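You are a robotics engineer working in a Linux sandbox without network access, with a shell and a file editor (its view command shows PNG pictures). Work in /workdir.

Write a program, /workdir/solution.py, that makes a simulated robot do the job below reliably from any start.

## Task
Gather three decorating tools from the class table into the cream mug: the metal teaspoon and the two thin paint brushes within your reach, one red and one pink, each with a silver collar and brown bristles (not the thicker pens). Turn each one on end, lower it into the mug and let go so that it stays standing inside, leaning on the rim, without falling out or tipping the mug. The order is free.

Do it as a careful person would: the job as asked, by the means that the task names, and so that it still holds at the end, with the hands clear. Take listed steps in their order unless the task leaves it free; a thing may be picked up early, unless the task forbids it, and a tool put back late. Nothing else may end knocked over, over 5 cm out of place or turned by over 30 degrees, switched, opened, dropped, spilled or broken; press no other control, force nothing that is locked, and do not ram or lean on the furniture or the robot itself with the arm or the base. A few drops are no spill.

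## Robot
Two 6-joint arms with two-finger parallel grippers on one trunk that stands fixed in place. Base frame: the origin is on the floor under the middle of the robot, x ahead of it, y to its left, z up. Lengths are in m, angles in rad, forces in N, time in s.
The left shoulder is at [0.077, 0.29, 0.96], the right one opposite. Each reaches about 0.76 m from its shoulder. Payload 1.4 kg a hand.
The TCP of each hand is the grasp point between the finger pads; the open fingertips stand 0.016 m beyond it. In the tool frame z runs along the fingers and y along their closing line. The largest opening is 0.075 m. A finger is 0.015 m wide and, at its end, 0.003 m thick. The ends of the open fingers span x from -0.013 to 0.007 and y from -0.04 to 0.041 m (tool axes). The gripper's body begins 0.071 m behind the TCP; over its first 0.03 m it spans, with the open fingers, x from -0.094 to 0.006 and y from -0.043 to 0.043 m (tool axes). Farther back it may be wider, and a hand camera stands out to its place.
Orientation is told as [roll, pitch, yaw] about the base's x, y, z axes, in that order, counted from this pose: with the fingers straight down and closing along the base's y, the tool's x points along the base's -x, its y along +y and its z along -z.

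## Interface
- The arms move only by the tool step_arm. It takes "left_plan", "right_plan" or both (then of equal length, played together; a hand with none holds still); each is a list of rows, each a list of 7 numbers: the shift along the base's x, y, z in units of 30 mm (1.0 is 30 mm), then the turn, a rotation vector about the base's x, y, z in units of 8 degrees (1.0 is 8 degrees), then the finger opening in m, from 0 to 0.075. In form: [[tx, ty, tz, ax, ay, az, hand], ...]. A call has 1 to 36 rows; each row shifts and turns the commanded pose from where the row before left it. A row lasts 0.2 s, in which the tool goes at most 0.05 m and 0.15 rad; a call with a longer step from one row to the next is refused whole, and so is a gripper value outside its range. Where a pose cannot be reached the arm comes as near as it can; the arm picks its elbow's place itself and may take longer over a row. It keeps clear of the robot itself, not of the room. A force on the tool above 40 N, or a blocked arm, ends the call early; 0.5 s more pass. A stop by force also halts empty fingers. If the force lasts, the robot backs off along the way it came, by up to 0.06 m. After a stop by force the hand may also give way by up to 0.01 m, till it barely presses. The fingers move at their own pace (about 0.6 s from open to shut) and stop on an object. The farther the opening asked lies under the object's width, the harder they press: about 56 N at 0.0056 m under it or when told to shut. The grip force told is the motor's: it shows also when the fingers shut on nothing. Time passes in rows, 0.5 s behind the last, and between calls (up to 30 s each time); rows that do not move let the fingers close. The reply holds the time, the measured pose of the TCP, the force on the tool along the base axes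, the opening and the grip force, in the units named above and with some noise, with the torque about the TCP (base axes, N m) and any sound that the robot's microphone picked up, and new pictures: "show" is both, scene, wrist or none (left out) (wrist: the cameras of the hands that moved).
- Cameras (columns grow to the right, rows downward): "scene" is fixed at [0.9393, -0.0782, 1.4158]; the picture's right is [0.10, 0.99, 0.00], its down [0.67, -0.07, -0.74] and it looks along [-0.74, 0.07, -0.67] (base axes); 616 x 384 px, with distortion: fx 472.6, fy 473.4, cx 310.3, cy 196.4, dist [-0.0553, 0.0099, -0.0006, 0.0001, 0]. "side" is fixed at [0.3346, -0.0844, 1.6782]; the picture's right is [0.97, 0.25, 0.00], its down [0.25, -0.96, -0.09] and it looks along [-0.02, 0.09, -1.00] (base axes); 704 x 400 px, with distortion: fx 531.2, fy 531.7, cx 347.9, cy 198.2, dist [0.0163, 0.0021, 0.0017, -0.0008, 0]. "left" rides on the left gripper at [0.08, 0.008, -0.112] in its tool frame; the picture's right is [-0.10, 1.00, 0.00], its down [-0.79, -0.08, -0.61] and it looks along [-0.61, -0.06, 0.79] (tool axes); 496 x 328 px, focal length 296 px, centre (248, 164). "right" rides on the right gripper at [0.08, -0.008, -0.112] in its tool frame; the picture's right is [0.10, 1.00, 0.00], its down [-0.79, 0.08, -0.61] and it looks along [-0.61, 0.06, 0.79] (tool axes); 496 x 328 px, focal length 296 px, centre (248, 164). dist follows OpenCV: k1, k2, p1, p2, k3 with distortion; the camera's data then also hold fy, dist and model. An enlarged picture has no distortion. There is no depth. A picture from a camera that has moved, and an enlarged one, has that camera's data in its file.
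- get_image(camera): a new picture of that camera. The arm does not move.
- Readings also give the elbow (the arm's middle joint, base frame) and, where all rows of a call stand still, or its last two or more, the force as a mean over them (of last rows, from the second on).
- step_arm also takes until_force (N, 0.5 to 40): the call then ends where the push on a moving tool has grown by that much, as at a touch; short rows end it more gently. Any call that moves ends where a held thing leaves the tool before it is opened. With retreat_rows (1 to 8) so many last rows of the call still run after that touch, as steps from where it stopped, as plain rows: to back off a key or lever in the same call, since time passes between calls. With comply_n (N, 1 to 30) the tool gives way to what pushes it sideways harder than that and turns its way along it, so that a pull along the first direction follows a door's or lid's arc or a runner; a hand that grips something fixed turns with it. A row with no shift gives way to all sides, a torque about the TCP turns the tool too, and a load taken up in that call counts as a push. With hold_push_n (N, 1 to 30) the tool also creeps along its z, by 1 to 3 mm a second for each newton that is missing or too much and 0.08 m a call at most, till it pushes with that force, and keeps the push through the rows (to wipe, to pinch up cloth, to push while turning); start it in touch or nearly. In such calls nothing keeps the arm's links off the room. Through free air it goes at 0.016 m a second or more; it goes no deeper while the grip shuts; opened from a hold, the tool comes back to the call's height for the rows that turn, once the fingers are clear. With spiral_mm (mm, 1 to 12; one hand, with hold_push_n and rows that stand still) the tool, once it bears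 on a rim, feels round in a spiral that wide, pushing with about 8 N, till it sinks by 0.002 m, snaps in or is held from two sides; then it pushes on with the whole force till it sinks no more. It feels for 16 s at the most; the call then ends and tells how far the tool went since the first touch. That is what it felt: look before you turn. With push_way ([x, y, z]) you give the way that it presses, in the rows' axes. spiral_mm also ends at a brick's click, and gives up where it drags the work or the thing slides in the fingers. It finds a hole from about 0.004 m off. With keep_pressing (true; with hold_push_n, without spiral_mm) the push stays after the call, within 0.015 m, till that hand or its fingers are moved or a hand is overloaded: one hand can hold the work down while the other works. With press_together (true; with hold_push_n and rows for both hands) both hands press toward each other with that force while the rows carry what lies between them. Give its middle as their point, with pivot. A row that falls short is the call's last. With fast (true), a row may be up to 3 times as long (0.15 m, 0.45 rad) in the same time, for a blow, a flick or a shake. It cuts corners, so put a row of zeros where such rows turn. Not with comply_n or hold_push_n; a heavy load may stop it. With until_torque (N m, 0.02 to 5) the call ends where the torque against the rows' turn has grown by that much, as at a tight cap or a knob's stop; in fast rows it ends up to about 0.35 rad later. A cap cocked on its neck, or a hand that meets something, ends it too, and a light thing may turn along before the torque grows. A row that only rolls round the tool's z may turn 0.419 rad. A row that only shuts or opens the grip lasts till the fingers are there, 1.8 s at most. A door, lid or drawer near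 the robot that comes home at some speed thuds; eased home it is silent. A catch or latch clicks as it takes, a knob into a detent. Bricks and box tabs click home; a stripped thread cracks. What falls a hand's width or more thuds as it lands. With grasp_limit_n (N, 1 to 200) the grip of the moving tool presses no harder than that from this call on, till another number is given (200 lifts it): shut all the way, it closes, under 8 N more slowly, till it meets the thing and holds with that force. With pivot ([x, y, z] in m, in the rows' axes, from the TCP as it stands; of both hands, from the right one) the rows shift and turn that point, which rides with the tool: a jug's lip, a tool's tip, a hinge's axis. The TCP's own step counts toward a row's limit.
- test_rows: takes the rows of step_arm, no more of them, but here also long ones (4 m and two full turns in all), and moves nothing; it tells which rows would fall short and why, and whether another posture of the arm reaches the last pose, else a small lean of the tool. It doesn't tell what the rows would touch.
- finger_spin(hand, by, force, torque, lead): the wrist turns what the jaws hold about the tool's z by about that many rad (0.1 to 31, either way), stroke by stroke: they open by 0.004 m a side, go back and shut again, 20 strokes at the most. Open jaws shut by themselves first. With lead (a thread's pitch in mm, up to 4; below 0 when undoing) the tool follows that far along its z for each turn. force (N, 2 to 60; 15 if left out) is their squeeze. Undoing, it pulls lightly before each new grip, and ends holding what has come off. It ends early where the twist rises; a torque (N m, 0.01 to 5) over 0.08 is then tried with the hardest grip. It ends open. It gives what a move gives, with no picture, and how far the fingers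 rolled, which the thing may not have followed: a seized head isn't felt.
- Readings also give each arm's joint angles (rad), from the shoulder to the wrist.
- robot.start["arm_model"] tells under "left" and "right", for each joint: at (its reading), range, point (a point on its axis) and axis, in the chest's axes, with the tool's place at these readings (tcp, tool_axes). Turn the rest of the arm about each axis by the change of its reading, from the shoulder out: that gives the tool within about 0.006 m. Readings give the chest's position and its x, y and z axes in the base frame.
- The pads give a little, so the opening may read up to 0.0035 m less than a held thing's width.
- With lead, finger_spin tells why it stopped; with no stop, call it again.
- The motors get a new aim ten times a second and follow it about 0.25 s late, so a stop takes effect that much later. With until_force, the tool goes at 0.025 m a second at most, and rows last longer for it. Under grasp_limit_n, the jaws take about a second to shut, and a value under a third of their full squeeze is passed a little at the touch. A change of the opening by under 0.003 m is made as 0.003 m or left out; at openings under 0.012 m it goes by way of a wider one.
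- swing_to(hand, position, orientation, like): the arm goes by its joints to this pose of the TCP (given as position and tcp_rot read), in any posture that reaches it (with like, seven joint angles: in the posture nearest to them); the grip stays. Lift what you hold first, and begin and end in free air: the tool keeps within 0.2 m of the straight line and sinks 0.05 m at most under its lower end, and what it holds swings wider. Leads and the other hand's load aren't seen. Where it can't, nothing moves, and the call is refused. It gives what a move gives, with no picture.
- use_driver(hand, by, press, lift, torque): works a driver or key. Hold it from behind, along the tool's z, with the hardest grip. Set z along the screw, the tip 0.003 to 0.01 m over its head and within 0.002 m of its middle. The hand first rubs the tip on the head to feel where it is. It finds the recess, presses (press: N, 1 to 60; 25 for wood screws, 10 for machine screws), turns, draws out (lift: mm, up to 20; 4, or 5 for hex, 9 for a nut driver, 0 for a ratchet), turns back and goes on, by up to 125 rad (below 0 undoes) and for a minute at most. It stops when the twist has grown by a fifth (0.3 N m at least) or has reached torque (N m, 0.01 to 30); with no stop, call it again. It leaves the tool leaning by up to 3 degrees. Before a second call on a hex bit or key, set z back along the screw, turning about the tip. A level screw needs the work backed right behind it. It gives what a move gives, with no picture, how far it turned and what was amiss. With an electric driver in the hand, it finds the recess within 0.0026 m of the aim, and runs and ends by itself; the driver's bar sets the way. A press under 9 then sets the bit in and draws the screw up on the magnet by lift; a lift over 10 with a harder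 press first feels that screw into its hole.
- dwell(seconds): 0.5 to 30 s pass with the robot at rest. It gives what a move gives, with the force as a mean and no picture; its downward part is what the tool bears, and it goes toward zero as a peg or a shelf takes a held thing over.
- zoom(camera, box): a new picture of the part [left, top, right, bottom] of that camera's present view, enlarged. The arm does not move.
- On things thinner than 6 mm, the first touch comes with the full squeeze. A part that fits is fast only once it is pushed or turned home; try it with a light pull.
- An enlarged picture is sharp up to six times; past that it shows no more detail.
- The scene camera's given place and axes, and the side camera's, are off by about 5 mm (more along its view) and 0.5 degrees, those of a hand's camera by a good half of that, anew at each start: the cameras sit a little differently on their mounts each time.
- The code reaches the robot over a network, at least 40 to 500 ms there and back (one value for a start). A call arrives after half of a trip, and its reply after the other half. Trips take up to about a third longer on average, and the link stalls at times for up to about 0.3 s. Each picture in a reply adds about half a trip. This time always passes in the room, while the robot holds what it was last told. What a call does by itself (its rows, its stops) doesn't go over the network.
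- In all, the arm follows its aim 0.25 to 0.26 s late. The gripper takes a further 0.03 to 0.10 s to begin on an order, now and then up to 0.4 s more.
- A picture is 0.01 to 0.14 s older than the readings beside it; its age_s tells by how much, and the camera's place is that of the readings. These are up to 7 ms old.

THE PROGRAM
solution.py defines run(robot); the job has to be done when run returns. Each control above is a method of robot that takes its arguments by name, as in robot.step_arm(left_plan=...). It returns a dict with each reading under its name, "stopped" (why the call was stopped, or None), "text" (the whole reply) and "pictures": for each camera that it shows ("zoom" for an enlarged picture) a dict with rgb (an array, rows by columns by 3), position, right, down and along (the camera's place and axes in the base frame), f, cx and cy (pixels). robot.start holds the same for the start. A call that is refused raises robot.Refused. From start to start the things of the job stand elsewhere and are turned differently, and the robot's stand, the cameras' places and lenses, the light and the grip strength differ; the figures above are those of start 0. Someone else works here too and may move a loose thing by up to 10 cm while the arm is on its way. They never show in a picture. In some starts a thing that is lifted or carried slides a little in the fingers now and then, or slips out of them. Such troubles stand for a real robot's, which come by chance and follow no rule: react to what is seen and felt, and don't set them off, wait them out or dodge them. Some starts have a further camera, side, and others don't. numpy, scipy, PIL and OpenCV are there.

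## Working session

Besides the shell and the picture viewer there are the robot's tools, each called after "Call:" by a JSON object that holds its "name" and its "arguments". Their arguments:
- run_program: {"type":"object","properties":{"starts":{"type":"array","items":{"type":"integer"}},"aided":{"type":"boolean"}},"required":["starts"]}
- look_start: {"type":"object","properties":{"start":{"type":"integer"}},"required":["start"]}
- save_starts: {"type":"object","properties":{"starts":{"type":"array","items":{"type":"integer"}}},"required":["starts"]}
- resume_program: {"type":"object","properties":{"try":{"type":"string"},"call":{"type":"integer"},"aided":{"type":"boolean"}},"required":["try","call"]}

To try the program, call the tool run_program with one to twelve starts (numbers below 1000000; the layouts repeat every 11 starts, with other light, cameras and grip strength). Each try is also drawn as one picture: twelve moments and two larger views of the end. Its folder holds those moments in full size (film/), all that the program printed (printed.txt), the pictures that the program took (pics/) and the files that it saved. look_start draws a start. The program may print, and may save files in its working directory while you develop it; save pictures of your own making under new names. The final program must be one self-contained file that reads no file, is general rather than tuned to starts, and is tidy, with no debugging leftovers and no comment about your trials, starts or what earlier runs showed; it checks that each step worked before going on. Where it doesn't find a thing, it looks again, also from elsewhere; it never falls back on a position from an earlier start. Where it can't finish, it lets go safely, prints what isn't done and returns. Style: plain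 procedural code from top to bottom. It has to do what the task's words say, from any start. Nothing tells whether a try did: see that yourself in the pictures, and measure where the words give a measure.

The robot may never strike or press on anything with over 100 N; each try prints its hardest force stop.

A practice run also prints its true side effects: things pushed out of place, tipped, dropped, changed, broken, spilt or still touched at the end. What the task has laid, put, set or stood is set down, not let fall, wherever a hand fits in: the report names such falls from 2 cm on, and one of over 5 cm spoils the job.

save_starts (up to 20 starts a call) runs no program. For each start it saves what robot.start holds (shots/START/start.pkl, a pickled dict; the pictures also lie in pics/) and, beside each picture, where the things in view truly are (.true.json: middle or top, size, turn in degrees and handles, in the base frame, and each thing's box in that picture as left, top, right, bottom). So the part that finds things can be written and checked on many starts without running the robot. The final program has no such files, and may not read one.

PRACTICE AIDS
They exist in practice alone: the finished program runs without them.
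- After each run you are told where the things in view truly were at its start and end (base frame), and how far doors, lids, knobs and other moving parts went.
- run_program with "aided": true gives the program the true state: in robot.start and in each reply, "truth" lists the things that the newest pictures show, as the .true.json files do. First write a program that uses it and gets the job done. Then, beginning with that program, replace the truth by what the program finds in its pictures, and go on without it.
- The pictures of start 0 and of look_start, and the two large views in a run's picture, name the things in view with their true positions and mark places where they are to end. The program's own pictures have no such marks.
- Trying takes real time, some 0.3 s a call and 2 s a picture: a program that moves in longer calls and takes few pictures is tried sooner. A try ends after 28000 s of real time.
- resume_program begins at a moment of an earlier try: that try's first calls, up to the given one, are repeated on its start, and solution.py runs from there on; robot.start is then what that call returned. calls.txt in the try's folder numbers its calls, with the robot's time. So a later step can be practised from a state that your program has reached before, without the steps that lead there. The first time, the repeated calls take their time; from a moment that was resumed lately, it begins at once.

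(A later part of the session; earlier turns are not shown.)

```bash
cd /workdir && cat src/c_plan.py
```

```text
# ---------------------------------------------------------------- planning
# A tool is taken near one end, with the rest of it under the sloping side of the fingers,
# so that it hangs down when the hand comes to the mug from the side. A grip tells where
# the tool lies in the hand: its free end ("foot") and the way from there to its other end ("rise").

CROSSBAR = ([-0.03, -0.41, 0.83], [0.2, 0.41, 0.89])
CLUTTER_TOP = TABLE + 0.09
PARKED = np.radians([68, -5, 85, 65, 90, 0])
IN_VIEW = np.array([-0.04, 0.0, 0.13])
DROP = 0.006
AWKWARD, TOO_COSTLY = 8, 30

# Where a tool may be pinched: the distance from its tail (from its head if negative), the fingers'
# openings on the way down and just before they close, the widths that a good grip reads, and how far
# the hand may be rolled before its higher finger passes over the tool.
HOLDS = {"handle": {"at": 0.028, "open": 0.024, "near": 0.013, "widths": (0.0055, 0.0095), "roll": 7},
         "bowl": {"at": -0.022, "open": 0.046, "near": 0.034, "widths": (0.024, 0.03), "roll": 10},
         "neck": {"at": 0.075, "open": 0.024, "near": 0.013, "widths": (0.001, 0.007), "roll": 35},
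         "tail": {"at": 0.018, "open": 0.024, "near": 0.013, "widths": (0.0015, 0.0075), "roll": 14},
         "collar": {"at": -0.022, "open": 0.024, "near": 0.013, "widths": (0.002, 0.0075), "roll": 20},
         "belly": {"at": -0.045, "open": 0.024, "near": 0.013, "widths": (0.002, 0.0085), "roll": 27}}


def shortfall(gap, wanted):
    """0 where the gap is as wide as wanted, 1 where it is gone, and steeply more beyond."""
    return (np.maximum(wanted - gap, 0) / wanted) ** 2


def holds_of(name):
    """The holds by the tail, by the head and by the middle."""
    return ("handle", "bowl", "neck") if name == "teaspoon" else ("tail", "collar", "belly")


def standing_points(rig, lowest):
    """Points of the tools that already stand in the mug."""
    points = np.zeros((0, 3))
    for name, tool in rig["standing"].items():
        tail, way = ends(name, rig["mug"] + tool["foot"], tool["rise"], tool["by_head"])
        aside = np.cross(UP, way) * (0.011 if name == "teaspoon" else 0) / norm(way[:2])
        shaft = tail + np.linspace(0, LENGTH[name], 24)[:, None] * way
        points = np.vstack([points, shaft, shaft[-5] + aside, shaft[-5] - aside])
    return points[points[:, 2] > lowest]


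def mug_top(rig):
    return standing_points(rig, MUG_RIM)[:, 2].max(initial=MUG_RIM)


def crowding(rig, hand, position, axes, opening):
    """Cost of poses for coming near the joints' limits, the trunk, the mug and what stands in it."""
    ring = rig["mug"] * [1, 1, 0]
    mug = np.concatenate([ring + MUG_OUTER * AROUND + height * UP for height in (MUG_RIM, MUG_RIM - 0.04)])
    handle = np.concatenate([ring + radius * AROUND[::2] + height * UP
                             for radius, height in ((0.058, HANDLE_TOP), (HANDLE_OUT, HANDLE_TOP - 0.018))])
    gaps = [gap_to_hand(position, axes, opening, points).min(-1, initial=1)
            for points in (mug, standing_points(rig, MUG_RIM), handle)]
    trunk = gap_to_box(placed(position, axes, hand_points(opening)), *CROSSBAR).min(-1)
    return (np.minimum(shortfall(joint_room(joints_for(hand, position, axes)), 0.08), 2) + 8 * shortfall(trunk, 0.035)
            + 8 * shortfall(gaps[0], 0.014) + 4 * shortfall(gaps[1] - 0.004, 0.016) + np.minimum(shortfall(gaps[2], 0.012), 3))


def blocking(rig, position, axes, spot):
    """Cost of poses for putting the wrist between the scene camera and a spot."""
    sight = (rig["survey"]["at"] - spot) / norm(rig["survey"]["at"] - spot)
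    wrist = placed(position, axes, np.array([[-0.044, 0, depth] for depth in (-0.08, -0.15, -0.22)])) - spot
    return shortfall((norm(np.cross(wrist, sight)) + np.maximum(-wrist @ sight, 0)).min(-1) - 0.05, 0.05)


def pick_pose(pick):
    """The hand's pose with its fingertips on the table, and the grip that it gets there."""
    tail, way, by_head, tilt, roll = (pick[key] for key in ("tail", "way", "by_head", "tilt", "roll"))
    length, hold = LENGTH[pick["name"]], HOLDS[pick["hold"]]
    foot, rise = (tail, way) if by_head else (tail + length * way, -way)
    ahead = -np.sign(tilt) * rise
    axes = hand_axes(np.arctan2(ahead[1], ahead[0]), tilt, roll)
    position = tail + hold["at"] % length * way - axes @ [0.005 * np.sign(tilt), 0, 0.016]
    position -= (tail[2] - TABLE) * np.cross(ahead, axes[:, 1]) / np.cos(roll)
    return position, axes, {"foot": (foot - position) @ axes, "rise": rise @ axes, "up": UP @ axes,
                            "by_head": by_head, "open": hold["open"]}


def hover_place(pick, axes):
    """Where the hand's camera has the whole tool in view before the fingers."""
    return pick["tail"] + LENGTH[pick["name"]] / 2 * pick["way"] - axes @ IN_VIEW


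def nearest_joints(hand, position, axes):
    """Joint angles within their ranges for a pose; where it is out of reach, the hand keeps its height and leans."""
    q = joints_for(hand, position, axes)
    if joint_room(q) >= 0:
        return q

    def misfit(angles):
        place, turned = tool_pose(hand, angles)
        return np.r_[(place - position) * [10, 10, 100], (turned - axes).ravel()]

    return least_squares(misfit, np.clip(q, JOINT_LOW + 0.01, JOINT_HIGH - 0.01), bounds=(JOINT_LOW, JOINT_HIGH)).x


def insertion(rig, grip, axes, shift, heights):
    """The hand's places while the tool's foot sinks to each of the heights, its shaft staying inside the rim."""
    rise, heights = axes @ grip["rise"], np.asarray(heights)[:, None, None]
    slant = rise / rise[:, 2:] * [1, 1, 0]
    feet = rig["mug"] * [1, 1, 0] + shift + heights * UP - slant * np.maximum(MUG_RIM - heights, 0) / 2
    return feet - axes @ grip["foot"], feet


def plan_release(rig, hand, name, grip):
    """The best way to stand a held tool in the mug: its cost, the hand's axes and the shift from the mug's middle."""
    lean, toward, spin = grid(np.radians([5, 11, 17, 23]), np.radians(np.arange(0, 360, 30)), np.radians(np.arange(0, 360, 8)))
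    upright = Rotation.align_vectors([UP], [grip["rise"]])[0].as_matrix()
    axes = turn(lean[:, None] * heading(toward + np.pi / 2)) @ turn(spin[:, None] * UP) @ upright
    heights = [MUG_FLOOR + DROP, MUG_RIM - 0.03, mug_top(rig) + 0.02]
    places, _ = insertion(rig, grip, axes, 0, heights)
    room = joint_room(joints_for(hand, places, np.broadcast_to(axes, places.shape + (3,)))).min(0)
    shifts = np.vstack([[0, 0, 0], 0.012 * AROUND[::6]])
    index, shift = grid(np.nonzero(room > 0)[0], np.arange(len(shifts)))
    if not len(index):
        return np.inf, None, None
    axes, shift = axes[index], shifts[shift]
    places, feet = insertion(rig, grip, axes, shift, heights)
    rise = axes @ grip["rise"]
    half_width = 0.012 if name == "teaspoon" and not grip["by_head"] else 0.004
    at_rim = feet[0] + rise * ((MUG_RIM - feet[0, :, 2]) / rise[:, 2])[:, None]
    walls = MUG_INNER - np.maximum(norm((feet[0] - rig["mug"])[:, :2]) + half_width, norm((at_rim - rig["mug"])[:, :2]) + 0.004)
    cost = 2 * lean[index] + 20 * norm(shift) + 3 * shortfall(walls, 0.016) + shortfall(room[index], 0.08)
    others = standing_points(rig, 0) - feet[0][:, None]
    apart = norm(np.cross(others, rise[:, None])).min(-1, initial=1) - half_width - 0.004
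    cost += 2 * shortfall(apart, 0.014)
    for place, foot in ((places[0], MUG_RIM), (places[2], MUG_RIM), (places[2], heights[2] + 0.05)):
        cost += np.minimum(blocking(rig, place, axes, rig["mug"] + (foot - TABLE) * UP), 1)
    best = np.argsort(cost)[:500]
    cost = cost[best] + sum(crowding(rig, hand, place[best], axes[best], grip["open"]) for place in places[:2])
    lowest = placed(places[0][best], axes[best], hand_points(0))[..., 2].min(1)
    cost += 4 * shortfall(lowest - TABLE - 0.03, 0.06)
    return cost.min(), axes[best[cost.argmin()]], shift[best[cost.argmin()]]


def pick_cost(rig, pick):
    """Cost of a pick for the poses that it goes through and for how securely it grips."""
    position, axes, grip = pick_pose(pick)
    hover = hover_place(pick, axes)
    places, axes = np.array([position, position + 0.04 * UP, (position + hover) / 2, hover]), np.array([axes] * 4)
    if joint_room(joints_for(pick["hand"], places[:2], axes[:2])).min() < 0.025:
        return np.inf
    tilt, rolled = pick["tilt"], np.degrees(pick["roll"]) / HOLDS[pick["hold"]]["roll"]
    return (crowding(rig, pick["hand"], places, axes, grip["open"]).max() + 2.5 * rolled ** 2
            + (10 * max(tilt - 0.3, 0) ** 2 if tilt > 0 else 1.5 + 20 * tilt ** 2) + (pick["hold"] in ("bowl", "tail")))


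def pick_options(rig, name, tail, way, holds, spent):
    """Picks with each hand, hold and tilt at their best roll, with their costs, cheapest first; spent ones cost more."""
    options = []
    for hand in rig["hands"]:
        for by_head, hold in zip((False, True), holds):
            for tilt in np.radians([10, 17, 24, 31, 38, 45, -10, -17, -24]):
                picks = [{"name": name, "tail": tail, "way": way, "hand": hand, "hold": hold, "by_head": by_head, "tilt": tilt, "roll": roll}
                         for roll in np.radians(HOLDS[hold]["roll"]) * np.linspace(-1, 1, 11)]
                costs = [pick_cost(rig, pick) for pick in picks]
                options.append((min(costs) + 2 * spent.count((hand, hold)), picks[np.argmin(costs)]))
    return sorted(options, key=lambda option: option[0])


def free_places(rig, name, tail, way):
    """Tails and ways near a lying tool where the table is bare."""
    view, length = calibrated(rig, rig["survey"]), LENGTH[name]
    colours = balanced(view)
    busy = np.maximum(soft(colours.min(2), -0.35, -0.6), soft(colours[..., 0] - colours[..., 2], 0.15, 0.3))
    x, y, angle = grid(np.linspace(-0.15, 0.15, 11), np.linspace(-0.15, 0.15, 11), np.radians(np.arange(-90, 91, 18)))
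    ways = heading(np.arctan2(way[1], way[0]) + angle)
    tails = tail + length / 2 * (way - ways) + np.c_[x, y, 0 * x]
    along, aside = grid(np.linspace(-0.015, length + 0.015, 18), np.linspace(-0.02, 0.02, 7))
    points = tails[:, None] + along[:, None] * ways[:, None] + aside[:, None] * np.cross(UP, ways)[:, None]
    values, seen = sample(view, busy, points)
    own = norm(points - tail - np.clip((points - tail) @ way, 0, length)[..., None] * way) < 0.018
    blocked = np.where(own, 0, np.where(seen, values, 1)).mean(1) > 0.04
    blocked |= norm((points - rig["mug"])[..., :2]).min(1) < MUG_OUTER + 0.02
    return tails[~blocked], ways[~blocked]


def plan_shift(rig, name, tail, way, spent):
    """A pick by the middle that lays the tool down where it is easier to take, with the cost of both picks."""
    holds = holds_of(name)
    first_cost, first = pick_options(rig, name, tail, way, 2 * holds[2:], spent)[0]
    seconds = [dict(first, hand=hand, hold=hold, by_head=by_head, tilt=0.54, roll=0.0)
               for hand in rig["hands"] for by_head, hold in zip((False, True), holds)]
    releases = [plan_release(rig, second["hand"], name, pick_pose(second)[2])[0] for second in seconds]
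    best, lowest = None, np.inf
    for new_tail, new_way in zip(*free_places(rig, name, tail, way)):
        laid = {"tail": new_tail, "way": new_way}
        cost = first_cost + pick_cost(rig, dict(first, **laid)) / 2 + 5 * norm(new_tail - tail + LENGTH[name] / 2 * (new_way - way))
        if cost < lowest:
            cost += min(pick_cost(rig, dict(second, **laid)) + release for second, release in zip(seconds, releases))
        if cost < lowest:
            best, lowest = dict(first, laid=laid), cost
    return lowest, best


def plan_pick(rig, name, tail, way, spent):
    """The best pick for taking a lying tool to the mug, or else for laying it down nearer; None if there is none."""
    best, lowest = None, TOO_COSTLY
    for cost, pick in pick_options(rig, name, tail, way, holds_of(name)[:2], spent):
        if cost < lowest:
            cost += plan_release(rig, pick["hand"], name, pick_pose(pick)[2])[0]
        if cost < lowest:
            best, lowest = pick, cost
    if lowest > AWKWARD:
        cost, pick = plan_shift(rig, name, tail, way, spent)
        if cost + 3 < lowest:
            return pick
    return best


def gap_to_cylinder(points, centre, radius, top):
    out, above = norm(points[..., :2] - centre[:2]) - radius, points[..., 2] - top
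    return np.where((out > 0) & (above > 0), np.hypot(out, above), np.maximum(out, above))


def route(rig, hand, goal, load=None):
    """Joint waypoints to the goal that keep the hand and its load over the things on the table."""
    start = true_joints(rig, hand)
    body = hand_points(rig["opening"][hand])
    share = np.linspace(0, 1, 21)[:, None]
    bends = np.sin(np.pi * share * [1, 2, 3, 4])
    top = mug_top(rig) if rig["mug"] is not None else None

    def path(values):
        return start + share * (goal - start) + bends @ values.reshape(-1, 6)

    def misfit(values):
        q = path(values)
        points = placed(*tool_pose(hand, q), body if load is None else np.vstack([body, load]))
        gaps = [points[..., 2] - CLUTTER_TOP, gap_to_box(points, *CROSSBAR) - 0.025]
        if top is not None:
            gaps.append(gap_to_cylinder(points, rig["mug"], 0.08, top))
        terms = [values * np.repeat([1, 2, 3, 4], 6), 100 * np.maximum(0.015 - np.min(gaps, -1), 0), 100 * np.minimum(joint_room(q), 0)]
        if load is not None:
            middle = points[:, len(body):].mean(1)
            terms.append(8 * (middle - middle[0] - share * (middle[-1] - middle[0])))
        return np.concatenate([term.ravel() for term in terms])

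    return path(least_squares(misfit, np.zeros(24), max_nfev=25).x)[1:]


def viewpoint(rig, hand, spot, roll=None):
    """Joint angles from which the hand's camera looks down on a spot, or None."""
    yaw, tilt, lean, distance = grid(np.radians(np.arange(0, 360, 12)), np.radians([-25, -15, -5, 5, 15, 25]),
                                     np.radians([-15, 0, 15]), [0.24, 0.29, 0.34])
    axes = hand_axes(yaw, tilt, lean)
    sight = axes @ [-0.45, 0, 0.893]
    position = spot - axes @ rig["mount"][hand][0] - distance[:, None] * sight
    q = joints_for(hand, position, axes)
    points = placed(position, axes, hand_points(WIDE_OPEN))
    free = (joint_room(q) > 0.03) & (points[..., 2].min(1) > CLUTTER_TOP + 0.04) & (gap_to_box(points, *CROSSBAR).min(1) > 0.04)
    if rig["mug"] is not None:
        free &= gap_to_cylinder(points, rig["mug"], 0.08, mug_top(rig)).min(1) > 0.025
    effort = np.abs(q[:, 5] - roll) if roll is not None else 0.1 * norm(q - true_joints(rig, hand))
    cost = effort + 5 * (1 + sight[:, 2]) + 2 * distance
    return q[free][cost[free].argmin()] if free.any() else None
```

```bash
cd /workdir && cat src/d_act.py src/e_run.py
```

```text
# ------------------------------------------------------------------ looking

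WORK_AREA = np.stack(grid([0.16, 0.82], [-0.5, 0.5], [TABLE, TABLE + 0.1]), -1)
WORK_MIDDLE = np.array([0.5, 0.0, TABLE])
SEARCH_SPOTS = np.stack(grid([0.32, 0.48, 0.64], [-0.36, -0.12, 0.12, 0.36], [TABLE]), -1)
SURE_OF_MUG = 0.56
SURE = {"teaspoon": {"lying": 0.42, "again": 0.25, "close": 0.1, "held": 0.13, "standing": 0.08},
        "red brush": {"lying": 0.66, "again": 0.4, "close": 0.32, "held": 0.3, "standing": 0.15},
        "pink brush": {"lying": 0.66, "again": 0.4, "close": 0.32, "held": 0.3, "standing": 0.15}}


def parked(hand):
    return PARKED * [SIDE[hand], 1, 1, 1, 1, 1]


def park(rig, hand):
    rig["opening"][hand] = WIDE_OPEN
    for _ in range(2):
        if np.abs(true_joints(rig, hand) - parked(hand)).max() > 0.2:
            follow(rig, hand, route(rig, hand, parked(hand)), 0.045)


def travel(rig, hand, goal, load=None):
    """Take one arm to the goal with the other one out of its way; gives the reason for a stop, or None."""
    park(rig, "left" if hand == "right" else "right")
    return follow(rig, hand, route(rig, hand, goal, load), 0.045 if load is None else 0.035)


def look_at(rig, hand, spot, roll=None):
    """Take a hand picture of a spot from above; None if the arm cannot get there."""
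    goal = viewpoint(rig, hand, spot, roll)
    if goal is None or travel(rig, hand, goal):
        return None
    return hand_view(rig, hand)


def registered(rig, view):
    return register(rig, view) or calibrated(rig, view)


def patterned_spots(rig, hand):
    """Places on the table with much pattern that the hand's camera can look at, best first."""
    survey = calibrated(rig, rig["survey"])
    points = plane_points(WORK_MIDDLE, 0.45, 0.0015, TABLE)
    pattern, _ = texture(survey, points)
    light = sample(survey, balanced(survey), points)[0].min(2) > -0.45
    worth = blur(np.minimum(np.abs(pattern), 0.4) * light, 35)[::20, ::20].ravel()
    spots = points[::20, ::20].reshape(-1, 3)
    worth *= soft(norm(spots - shoulder(hand)), 0.85, 0.55) * soft(norm(spots - WORK_MIDDLE), 0.6, 0.2)
    chosen = []
    for _ in range(3):
        chosen.append(spots[worth.argmax()])
        worth *= norm(spots - chosen[-1]) > 0.1
    return chosen


def calibrate(rig, hand):
    """Register hand pictures taken with the wrist rolled three ways; tells whether enough of them fitted."""
    views, fitted = [], 0
    spots = patterned_spots(rig, hand)
    for spot, roll in zip(2 * spots, [-1.5, 0, 1.5, 0.7, -0.7, 0]):
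        view = look_at(rig, hand, spot, roll)
        if view is not None:
            views.append(view)
            fitted += register(rig, view, coarse=True) is not None
        if fitted == 3:
            break
    done = fitted > 1 and register_fingertips(rig, views)
    park(rig, hand)
    return done


def search(rig, find, sure, near, trust_scene=True):
    """Try a finder on the scene picture, then on hand pictures all over the table, from a likely place outward."""
    found, score = find(calibrated(rig, rig["survey"]), WORK_MIDDLE, 0.55)
    if score >= sure and trust_scene:
        return found
    for spot in sorted(SEARCH_SPOTS, key=lambda place: norm(place - near)):
        hand = min(rig["hands"], key=lambda side: norm(spot - shoulder(side)))
        view = look_at(rig, hand, spot)
        if view is not None:
            found, score = find(registered(rig, view), spot, 0.2)
            if score >= sure:
                return found
    return None


def survey(rig):
    """Take the arms out of the way, picture the table and find the mug; tells whether it was found."""
    for hand in SIDE:
        park(rig, hand)
    rig["survey"] = scene_view(rig, WORK_AREA)
    mug = search(rig, find_mug, SURE_OF_MUG, WORK_MIDDLE if rig["mug"] is None else rig["mug"])
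    if mug is not None:
        rig["mug"] = mug
    return mug is not None


def find_on_table(rig, name, view, centre, half):
    """Like find_lying, but blind to the mug and to what stands in it."""
    body = [rig["mug"] + MUG_OUTER * AROUND + height * UP for height in (0, MUG_RIM - TABLE)]
    return find_lying(without(view, np.vstack(body + [standing_points(rig, MUG_RIM)])), name, centre, half)


def watch_mug(rig):
    """Picture the mug and the space over it. Gives the view and how far the mug has moved, None if it is not seen."""
    view = scene_view(rig, rig["mug"] + np.stack(grid([-0.12, 0.12], [-0.12, 0.12], [0.09, 0.26]), -1))
    mug, score = find_mug(view, rig["mug"], 0.13)
    if score < SURE_OF_MUG:
        return view, None
    moved, rig["mug"] = norm(mug - rig["mug"]), mug
    return view, moved


def check_mug(rig, hand):
    """Look into the mug from above and from the side, and note which tools stand in it and how they lean."""
    above = look_at(rig, hand, rig["mug"] + (MUG_RIM - TABLE) * UP)
    if not survey(rig):
        return
    views, mugs = [rig["survey"]], [rig["mug"]]
    if above is not None:
        mug, score = find_mug(above, rig["mug"], 0.03)
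        if score >= SURE_OF_MUG:
            views, mugs = views + [above], mugs + [mug]
    for name, expected in rig["standing"].items():
        tool, score = find_standing(views, mugs, name, expected)
        lying = find_on_table(rig, name, rig["survey"], WORK_MIDDLE, 0.55)[1] >= SURE[name]["lying"]
        seen = score >= SURE[name]["standing"] and not lying
        rig["standing"][name] = dict(tool if seen else expected, seen=seen)
# ------------------------------------------------------------------ handling
# Each step gives None when it has worked, or else says what went wrong.

ATTEMPTS = 6
SHIFTED = 0.012


def move(rig, hand, places, axes, pace, **options):
    """Move through places with the hand's axes kept, then take out what the soft joints fell short."""
    waypoints = [nearest_joints(hand, place, axes) for place in places]
    return follow(rig, hand, waypoints, pace, **options) or follow(rig, hand, waypoints[-1:], 0.01)


def over(position, *heights):
    return position + np.array(heights)[:, None] * UP


def holding(rig, hand):
    return rig["opening"][hand] == 0 and rig["reply"][hand + "_opening"] > 0.0008


def load_points(name, grip):
    return grip["foot"] + np.linspace(0, LENGTH[name], 5)[:, None] * grip["rise"]


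def aim(rig, pick):
    """Bring the open fingers just over the tool, correcting its place from above and from close by."""
    name, hand = pick["name"], pick["hand"]
    for _ in range(2):
        axes = pick_pose(pick)[1]
        rig["opening"][hand] = WIDE_OPEN
        if travel(rig, hand, nearest_joints(hand, hover_place(pick, axes), axes)):
            return "the way to it was blocked"
        pose, score = refind_lying(registered(rig, hand_view(rig, hand)), name, pick["tail"], pick["way"])
        if score < SURE[name]["again"]:
            return "it no longer lay where it had been seen"
        pick["tail"], pick["way"] = pose
        position, axes, _ = pick_pose(pick)
        if joint_room(joints_for(hand, position, axes)) < 0:
            return "it lay just out of reach"
        rig["opening"][hand] = HOLDS[pick["hold"]]["open"]
        if move(rig, hand, over(position, 0.04, 0.018), axes, 0.025):
            return "the way down to it was blocked"
        (tail, way), score = refind_lying(hand_view(rig, hand), name, pick["tail"], pick["way"])
        if score >= SURE[name]["close"]:
            across = np.cross(UP, way)
            pick["tail"] = pick["tail"] + across * np.clip((tail - position) @ across - (pick["tail"] - position) @ np.cross(UP, pick["way"]), -0.006, 0.006)
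            break
    return None


def pinch(rig, pick):
    """Feel for the table with the fingertips, close them on the tool and lift it."""
    hand, hold = pick["hand"], HOLDS[pick["hold"]]
    position, axes, pick["grip"] = pick_pose(pick)
    stop = follow(rig, hand, [nearest_joints(hand, position + 0.004 * UP, axes)], 0.005)
    for opening, then in ((hold["open"], hold["near"]), (hold["near"], 0.0)):
        still = [0.0] * 6 + [opening]
        stop = (stop or step(rig, hand, [still] * 5, hold_push_n=3, push_way=[0, 0, -1])
                or step(rig, hand, [[0, 0, 0.004 / 0.03, 0, 0, 0, opening], still, still]) or set_opening(rig, hand, then))
    if stop or not hold["widths"][0] < rig["reply"][hand + "_opening"] < hold["widths"][1]:
        set_opening(rig, hand, hold["open"])
        return "the fingers did not close squarely on it"
    follow(rig, hand, [nearest_joints(hand, place, axes) for place in over(position, 0.04, 0.09)], 0.02)
    return None if holding(rig, hand) else "it slipped out as it was lifted"


def watch_grip(rig, pick, view):
    """Correct the grip from a scene view of the held tool; gives how far its foot has slid."""
    name, hand = pick["name"], pick["hand"]
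    grip, score = find_held(view, rig["survey"], name, pick["grip"], tool_pose(hand, true_joints(rig, hand)),
                            rig["reply"][hand + "_opening"], rig["mug"])
    if score < SURE[name]["held"]:
        return 0.0
    slid, pick["grip"] = norm(grip["foot"] - pick["grip"]["foot"]), grip
    return slid


def lower_into_mug(rig, pick):
    """Turn the held tool on end over the mug and lower it in by stages, starting again if the mug or the grip shifts."""
    name, hand = pick["name"], pick["hand"]
    for _ in range(5):
        cost, axes, shift = plan_release(rig, hand, name, pick["grip"])
        if cost > TOO_COSTLY:
            return "the mug could not be reached with it"
        passed = []
        for height in (mug_top(rig) + 0.03, MUG_RIM + 0.01, MUG_RIM - 0.035, MUG_FLOOR + DROP):
            place = insertion(rig, pick["grip"], axes[None], shift, [height])[0][0, 0]
            if passed:
                stop = move(rig, hand, [place], axes, 0.015, until_force=18)
            else:
                stop = travel(rig, hand, nearest_joints(hand, place, axes), load_points(name, pick["grip"])) or move(rig, hand, [place], axes, 0.01)
            passed.append(place)
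            if not holding(rig, hand):
                return None if height < MUG_RIM else "it slipped out on the way to the mug"
            short = tool_pose(hand, true_joints(rig, hand))[0][2] - place[2]
            if stop and (short > 0.015 or len(passed) == 1):
                break
            view, moved = watch_mug(rig)
            if moved is None and len(passed) == 1 and not pick["unseen"]:
                pick["unseen"] = True
                return "the mug was not in sight"
            if (moved or 0) > SHIFTED or (height > MUG_RIM and watch_grip(rig, pick, view) > 2 * SHIFTED):
                break
        else:
            return None
        if len(passed) > 1:
            move(rig, hand, passed[-2::-1], axes, 0.015)
    return "it could not be lowered into the mug"


def let_go(rig, pick):
    """Open the fingers in the mug and draw them back from the tool, which falls over against the rim."""
    name, hand = pick["name"], pick["hand"]
    position, axes = tool_pose(hand, true_joints(rig, hand))
    set_opening(rig, hand, HOLDS[pick["hold"]]["open"])
    follow(rig, hand, [nearest_joints(hand, place, axes) for place in over(position - 0.03 * axes[:, 2], 0.015, 0.08)], 0.02)
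    rise = axes @ pick["grip"]["rise"]
    toward = np.arctan2(rise[1:2], rise[:1])
    feet, rises = leaning(-0.02 * heading(toward)[:, :2], toward, 0.031)
    rig["standing"][name] = {"foot": feet[0], "rise": rises[0], "by_head": pick["by_head"], "seen": False}
    rig["opening"][hand] = WIDE_OPEN


def put_back(rig, pick):
    """Lay the held tool down at the pick's place."""
    hand = pick["hand"]
    position, axes, _ = pick_pose(pick)
    travel(rig, hand, nearest_joints(hand, position + 0.09 * UP, axes), load_points(pick["name"], pick["grip"]))
    move(rig, hand, over(position, 0.04, 0.006), axes, 0.015)
    set_opening(rig, hand, HOLDS[pick["hold"]]["open"])


def rise(rig, pick):
    """Lift the empty fingers straight off the table."""
    hand = pick["hand"]
    position, axes = tool_pose(hand, true_joints(rig, hand))
    rig["opening"][hand] = HOLDS[pick["hold"]]["open"]
    if position[2] < CLUTTER_TOP:
        follow(rig, hand, [nearest_joints(hand, position + 0.07 * UP, axes)], 0.025)


def gather(rig, name, earlier):
    """One attempt to find a tool and stand it in the mug; earlier holds the picks of the attempts before."""
    def find(view, centre, half):
        return find_on_table(rig, name, view, centre, half)

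    scene_pose, _ = find(rig["survey"], WORK_MIDDLE, 0.55)
    unconfirmed = bool(earlier) and "grip" not in earlier[-1] and scene_pose is not None and norm(scene_pose[0] - earlier[-1]["tail"]) < SHIFTED
    pose = search(rig, find, SURE[name]["lying"], earlier[-1]["tail"] if earlier else WORK_MIDDLE, not unconfirmed)
    if pose is None:
        return "it was not found"
    rig["standing"].pop(name, None)
    pick = plan_pick(rig, name, *pose, [(before["hand"], before["hold"]) for before in earlier])
    if pick is None:
        return "no hand can take it to the mug from where it lies"
    pick["unseen"] = any(before["unseen"] for before in earlier)
    earlier.append(pick)
    trouble = aim(rig, pick) or pinch(rig, pick)
    if trouble is None and "laid" in pick:
        pick.update(pick["laid"])
        trouble = "it had to be laid down nearer first"
    trouble = trouble or lower_into_mug(rig, pick)
    if trouble is None:
        let_go(rig, pick)
        return None
    if holding(rig, pick["hand"]):
        put_back(rig, pick)
    rise(rig, pick)
    return trouble


def run(robot):
    rig = make_rig(robot)
    survey(rig)
    rig["hands"] = [hand for hand in SIDE if calibrate(rig, hand)]
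    if not rig["hands"]:
        print("Not done: the cameras could not be matched with each other, so nothing was touched.")
        return
    survey(rig)
    picks, troubles = {name: [] for name in LENGTH}, {name: [] for name in LENGTH}
    while True:
        waiting = [name for name in LENGTH if not rig["standing"].get(name, {}).get("seen")]
        open_to_try = [name for name in waiting if len(troubles[name]) < ATTEMPTS]
        if not open_to_try or rig["mug"] is None:
            break
        name = min(open_to_try, key=lambda tool: len(troubles[tool]) // 3)
        trouble = gather(rig, name, picks[name])
        troubles[name].append(trouble or "it was let go in the mug but is not seen standing there")
        if trouble:
            print(f"The {name}: {trouble}.")
        if name in rig["standing"]:
            check_mug(rig, picks[name][-1]["hand"])
        else:
            survey(rig)
    for hand in SIDE:
        park(rig, hand)
    for name in waiting:
        print(f"Not done: the {name} is not in the mug; {troubles[name][-1] if troubles[name] else 'the mug was not found'}.")
    if not waiting:
        print("The teaspoon and both brushes stand in the mug.")
```

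```bash
cd /workdir && cat t28.py dev/lib.py build.py dev/trace.py dev/record.py; ls runs dev shots; cat t16.py
```

```text
exec(open('dev/lib.py').read())
def est(v):
    c=np.log(blur(v['rgb'],0.6)+10);return (c-balanced(v))[0,0]
def bluest(v):
    some=np.log(v['rgb'][::4,::4][v['clear'][::4,::4]>0]+10);some=some[some.max(1)<np.log(260)]
    return np.median(some[some[:,2]>np.percentile(some[:,2],75)],0)
ch=lambda g:np.round([100*(g[0]-g[1]),100*(g[1]-g[2])]).astype(int)
for run in['012_start25','012_start26','012_start20','012_start27','010_start21','009_start9','009_start1']:
    rig,views,log=load(run);Z=zoom_views(rig,log)
    print(run)
    for cam in('scene','left','right'):
        vs=[v for v in Z.values() if v['rgb'].shape[1]>900] if cam=='scene' else [v for v in views if v['camera']==cam]
        vs=vs[:9];print('  ',cam,'old',' '.join('%d/%d'%tuple(ch(est(v))) for v in vs),' new',' '.join('%d/%d'%tuple(ch(bluest(v))) for v in vs))
import pickle,glob,sys,os,time,numpy as np,cv2
sys.path.insert(0,'/workdir')
from mont import mont
np.set_printoptions(precision=3,suppress=True,linewidth=200)
def load_src(g):
    for f in sorted(glob.glob('/workdir/src/*.py')): exec(compile(open(f).read(),f,'exec'),g)
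load_src(globals())
class Fake:
    def __init__(s,start): s.start=start
def truth_of(reply):
    T={}
    for t in reply.get('truth') or []:
        if t['name'] in('paint brush','teaspoon','mug') and t['size'][0] in(0.136,0.156,0.14,0.116):
            k={0.136:'red',0.156:'pink',0.14:'spoon',0.116:'mug'}[t['size'][0]];u=heading(np.radians(t['yaw']));c=np.array(t['centre'])
            T[k]=(c-0.019*u if k=='mug' else c,u)
    return T
import feas
LAY=None
def layout(s):
    global LAY
    if LAY is None:
        d=os.getcwd();os.chdir('/workdir');LAY=feas.layouts();os.chdir(d)
    return LAY[s%11]
def load(run,cal=True):
    log=pickle.load(open(f'/workdir/runs/{run}/log.pkl','rb'))
    rig=make_rig(Fake(log[0][2]))
    if cal and os.path.exists(f'/workdir/runs/{run}/cal.pkl'): rig['error'],rig['doubt']=pickle.load(open(f'/workdir/runs/{run}/cal.pkl','rb'))[:2]
    views=[]
    for i,(name,kw,r) in enumerate(log[1:],1):
        if 'left_joint angles' in r: rig['reply']=r
        for cam,p in (r.get('pictures') or {}).items():
            v=make_view(rig,kw['camera'] if cam=='zoom' else cam,p);v['call']=i;v['zoom']=cam=='zoom';v['reply']=rig['reply'];views.append(v)
    z=[]
    for name,kw,r in log[1:]:
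        if name=='zoom': z.append(r['pictures']['zoom'])
        elif z: break
    rig['survey']=make_view(rig,'scene',stitched(z))
    return rig,views,log
def bgr(x): return np.ascontiguousarray(np.clip(x[...,::-1],0,255).astype(np.uint8))
def zoom_views(rig, log):
    """call -> stitched scene view (keyed by the last call of each run of zooms), with the reply before it"""
    out={};z=[];reply=log[0][2]
    for i,(name,kw,r) in enumerate(log[1:]+[('end',{}, {})],1):
        if name=='zoom' and kw['camera']=='scene': z.append(r['pictures']['zoom']);tr=r.get('truth');continue
        if z: v=make_view(rig,'scene',stitched(z));v['reply']=reply;v['truth']=tr;v['call']=i-1;out[i-1]=v;z=[]
        if 'left_joint angles' in r: reply=r
    return out
def draw_line(im,view,a,b,col,k=1):
    p=project(view,np.array([a,b]))*k
    cv2.line(im,tuple(p[0].astype(int)),tuple(p[1].astype(int)),col,1,cv2.LINE_AA);cv2.circle(im,tuple(p[0].astype(int)),3,col,1)
def events(run): return pickle.load(open(f'/workdir/runs/{run}/cal.pkl','rb'))[2]
KEY={'teaspoon':0.14,'red brush':0.136,'pink brush':0.156,'mug':0.116}
def true_thing(reply,name):
    for t in reply.get('truth') or []:
        if t['name']=={'teaspoon':'teaspoon','mug':'mug'}.get(name,'paint brush') and abs(max(t['size'])-KEY[name])<0.0015 and (name!='mug' or abs(t['centre'][2]-0.779)<0.01): return t
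import sys,glob
src=''.join(open(f).read().rstrip('\n')+'\n\n\n' for f in sorted(glob.glob('src/*.py'))).rstrip('\n')+'\n'
for f in sys.argv[1:]: src+='\n\n'+open(f).read()
if len(sys.argv)>1: src+='\n\n'+open('dev/record.py').read()
open('solution.py','w').write(src)
compile(src,'solution.py','exec')
print(len(src.splitlines()),'lines')
EV = []
_rig = {}
_line = []
def _flush():
    if _line: print(' '.join(_line)); _line.clear()
def _wrap(fname, after):
    f = globals()[fname]
    def g(*a, **k):
        r = f(*a, **k); after(r, *a, **k); return r
    globals()[fname] = g
def _ev(tag, **kw):
    rig = _rig['rig']
    EV.append(dict(tag=tag, call=len(LOG) - 1, error=rig["error"].copy(), mug=None if rig["mug"] is None else rig["mug"].copy(), standing=dict(rig["standing"]), **dict(_rig.get('now', {}), **kw)))
_wrap('make_rig', lambda r, *a: _rig.update(rig=r))
def _planned(p, rig, name, *a):
    _flush()
    if p:
        _rig['now'] = dict(name=name, hand=p['hand'])
        _line.append('%s %s %s t%.0f r%.0f' % (name[:4], p['hand'][0], p['hold'], np.degrees(p['tilt']), np.degrees(p['roll'])))
_wrap('plan_pick', _planned)
def _refound(r, view, name, tail, way):
    near = view['tool'][0][2] < TABLE + 0.06
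    _ev('near' if near else 'hover', tail=tail, way=way, found=r); _line.append('%s%.2f' % ('n' if near else 'h', r[1]))
_wrap('refind_lying', _refound)
def _opened(r, rig, hand, opening, **k):
    if opening == 0: _line.append('o%.1f' % (1000 * rig['reply'][hand + '_opening']))
_wrap('set_opening', _opened)
def _held(r, view, before, name, grip, pose, opening, mug):
    _ev('entry', grip=grip, found=r); _line.append('held%.2f d%.0f o%.1f' % (r[1], 1000 * norm(r[0]['foot'] - grip['foot']), 1000 * opening))
_wrap('find_held', _held)
def _watched(r, rig): _ev('watch', moved=r[1]); _line.append('m?' if r[1] is None else 'm%.0f' % (1000 * r[1]))
_wrap('watch_mug', _watched)
def _stood(r, views, mugs, name, expected):
    _ev('stand', name=name, found=r, expected=expected); _line.append('%s%d:%.2f' % (name[0].upper(), len(views), r[1]))
_wrap('find_standing', _stood)
def _looked(r, rig, hand, spot, roll=None):
    if r is not None: _ev('cal' if roll is not None else 'above' if spot[2] > TABLE + 0.01 else 'search', hand=hand)
    if roll is None and spot[2] < TABLE + 0.01: _line.append('look')
_wrap('look_at', _looked)
_wrap('survey', lambda r, rig: _ev('scene'))
_wrap('calibrate', lambda r, rig, hand: r or _line.append('NOCAL ' + hand))
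_run = run
def run(robot):
    try: _run(robot)
    finally:
        _flush(); _pickle.dump((_rig['rig']['error'], _rig['rig']['doubt'], EV), open('cal.pkl', 'wb'))
import pickle as _pickle, traceback as _tb, time as _time
_inner_run = run
LOG = []
class _Rec:
    def __init__(s, robot):
        s._r = robot; s.start = robot.start; s.Refused = robot.Refused
        LOG.append(('start', {}, robot.start))
    def __getattr__(s, name):
        f = getattr(s._r, name)
        def call(**kw):
            r = f(**kw); LOG.append((name, kw, r))
            if r.get('stopped'): print('   [call %d %s stopped: %s]' % (len(LOG) - 1, name, r['stopped']))
            return r
        return call
def run(robot):
    t = _time.process_time()
    try: _inner_run(_Rec(robot))
    finally:
        print('cpu', round(_time.process_time() - t, 1))
        _pickle.dump(LOG, open('log.pkl', 'wb'))
dev:
bench.pkl
clutter.pkl
exp1.py
exp2.py
exp3.py
lib.py
record.py
src_before_flow
survey.py
t17.pkl
trace.py

runs:
002_start0
003_start0
003_start10
003_start3
004_start0
005_start0
006_start0
006_start1
006_start10
006_start11
006_start2
006_start3
006_start4
006_start5
006_start6
006_start7
006_start8
006_start9
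007_start3
008_start0
008_start1
008_start2
008_start4
009_start1
009_start10
009_start3
009_start5
009_start6
009_start7
009_start8
009_start9
010_start20
010_start21
010_start22
010_start23
011_start7
011_start9
012_start20
012_start24
012_start25
012_start26
012_start27
012_start28

shots:
0
1
10
11
12
13
14
15
16
17
18
19
2
3
4
5
6
7
8
9
import sys;exec(open('dev/lib.py').read())
# usage: t16.py name tags runs...
name=sys.argv[1];tags=sys.argv[2].split(',');out=[]
for run in sys.argv[3:]:
    rig,views,log=load(run);Z=zoom_views(rig,log);V={v['call']:v for v in views if not v['zoom']};done=set()
    for e in events(run):
        if e['tag'] in tags and (name=='all' or name in e.get('name','')) and e['call'] not in done:
            done.add(e['call']);rig['error']=e['error']
            v=Z.get(e['call']) or V[e['call']];v=calibrated(rig,v);im=bgr(v['rgb'])
            if e['tag'] in('hover','near') and 'found' in e: (t,w),_=e['found'];n=np.cross(UP,w)*0.012;draw_line(im,v,t+n,t+n+LENGTH[e['name']]*w,(0,255,0))
            if e['tag']=='entry' and 'found' in e:
                rig['reply']=v['reply'];p,R=tool_pose(e['hand'],true_joints(rig,e['hand']))
                for g,col in((e['grip'],(255,0,0)),(e['found'][0],(0,255,0))): f=p+R@g['foot'];draw_line(im,v,f,f+LENGTH[e['name']]*R@g['rise'],col)
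            if e['tag'] in('entry','mid','scene','above','watch','stand'):
                c=project(v,e['mug']+(0.16 if e['tag']=='entry' else 0.1)*UP);h=v['f']*(0.13 if e['tag']=='entry' else 0.09)/norm(e['mug']+0.1*UP-v['at'])
                im=cv2.warpAffine(im,np.array([[165/h,0,165-c[0]*165/h],[0,165/h,165-c[1]*165/h]]),(330,330),flags=cv2.INTER_CUBIC)
            else: im=im[:,83:413]
            im=np.ascontiguousarray(im);cv2.putText(im,'%s %s %d'%(run[4:],e['tag'],e['call']),(3,14),0,0.5,(0,0,255),1);out.append(im)
mont(out,'v/m.png',int(os.environ.get('C',len(tags))))
```

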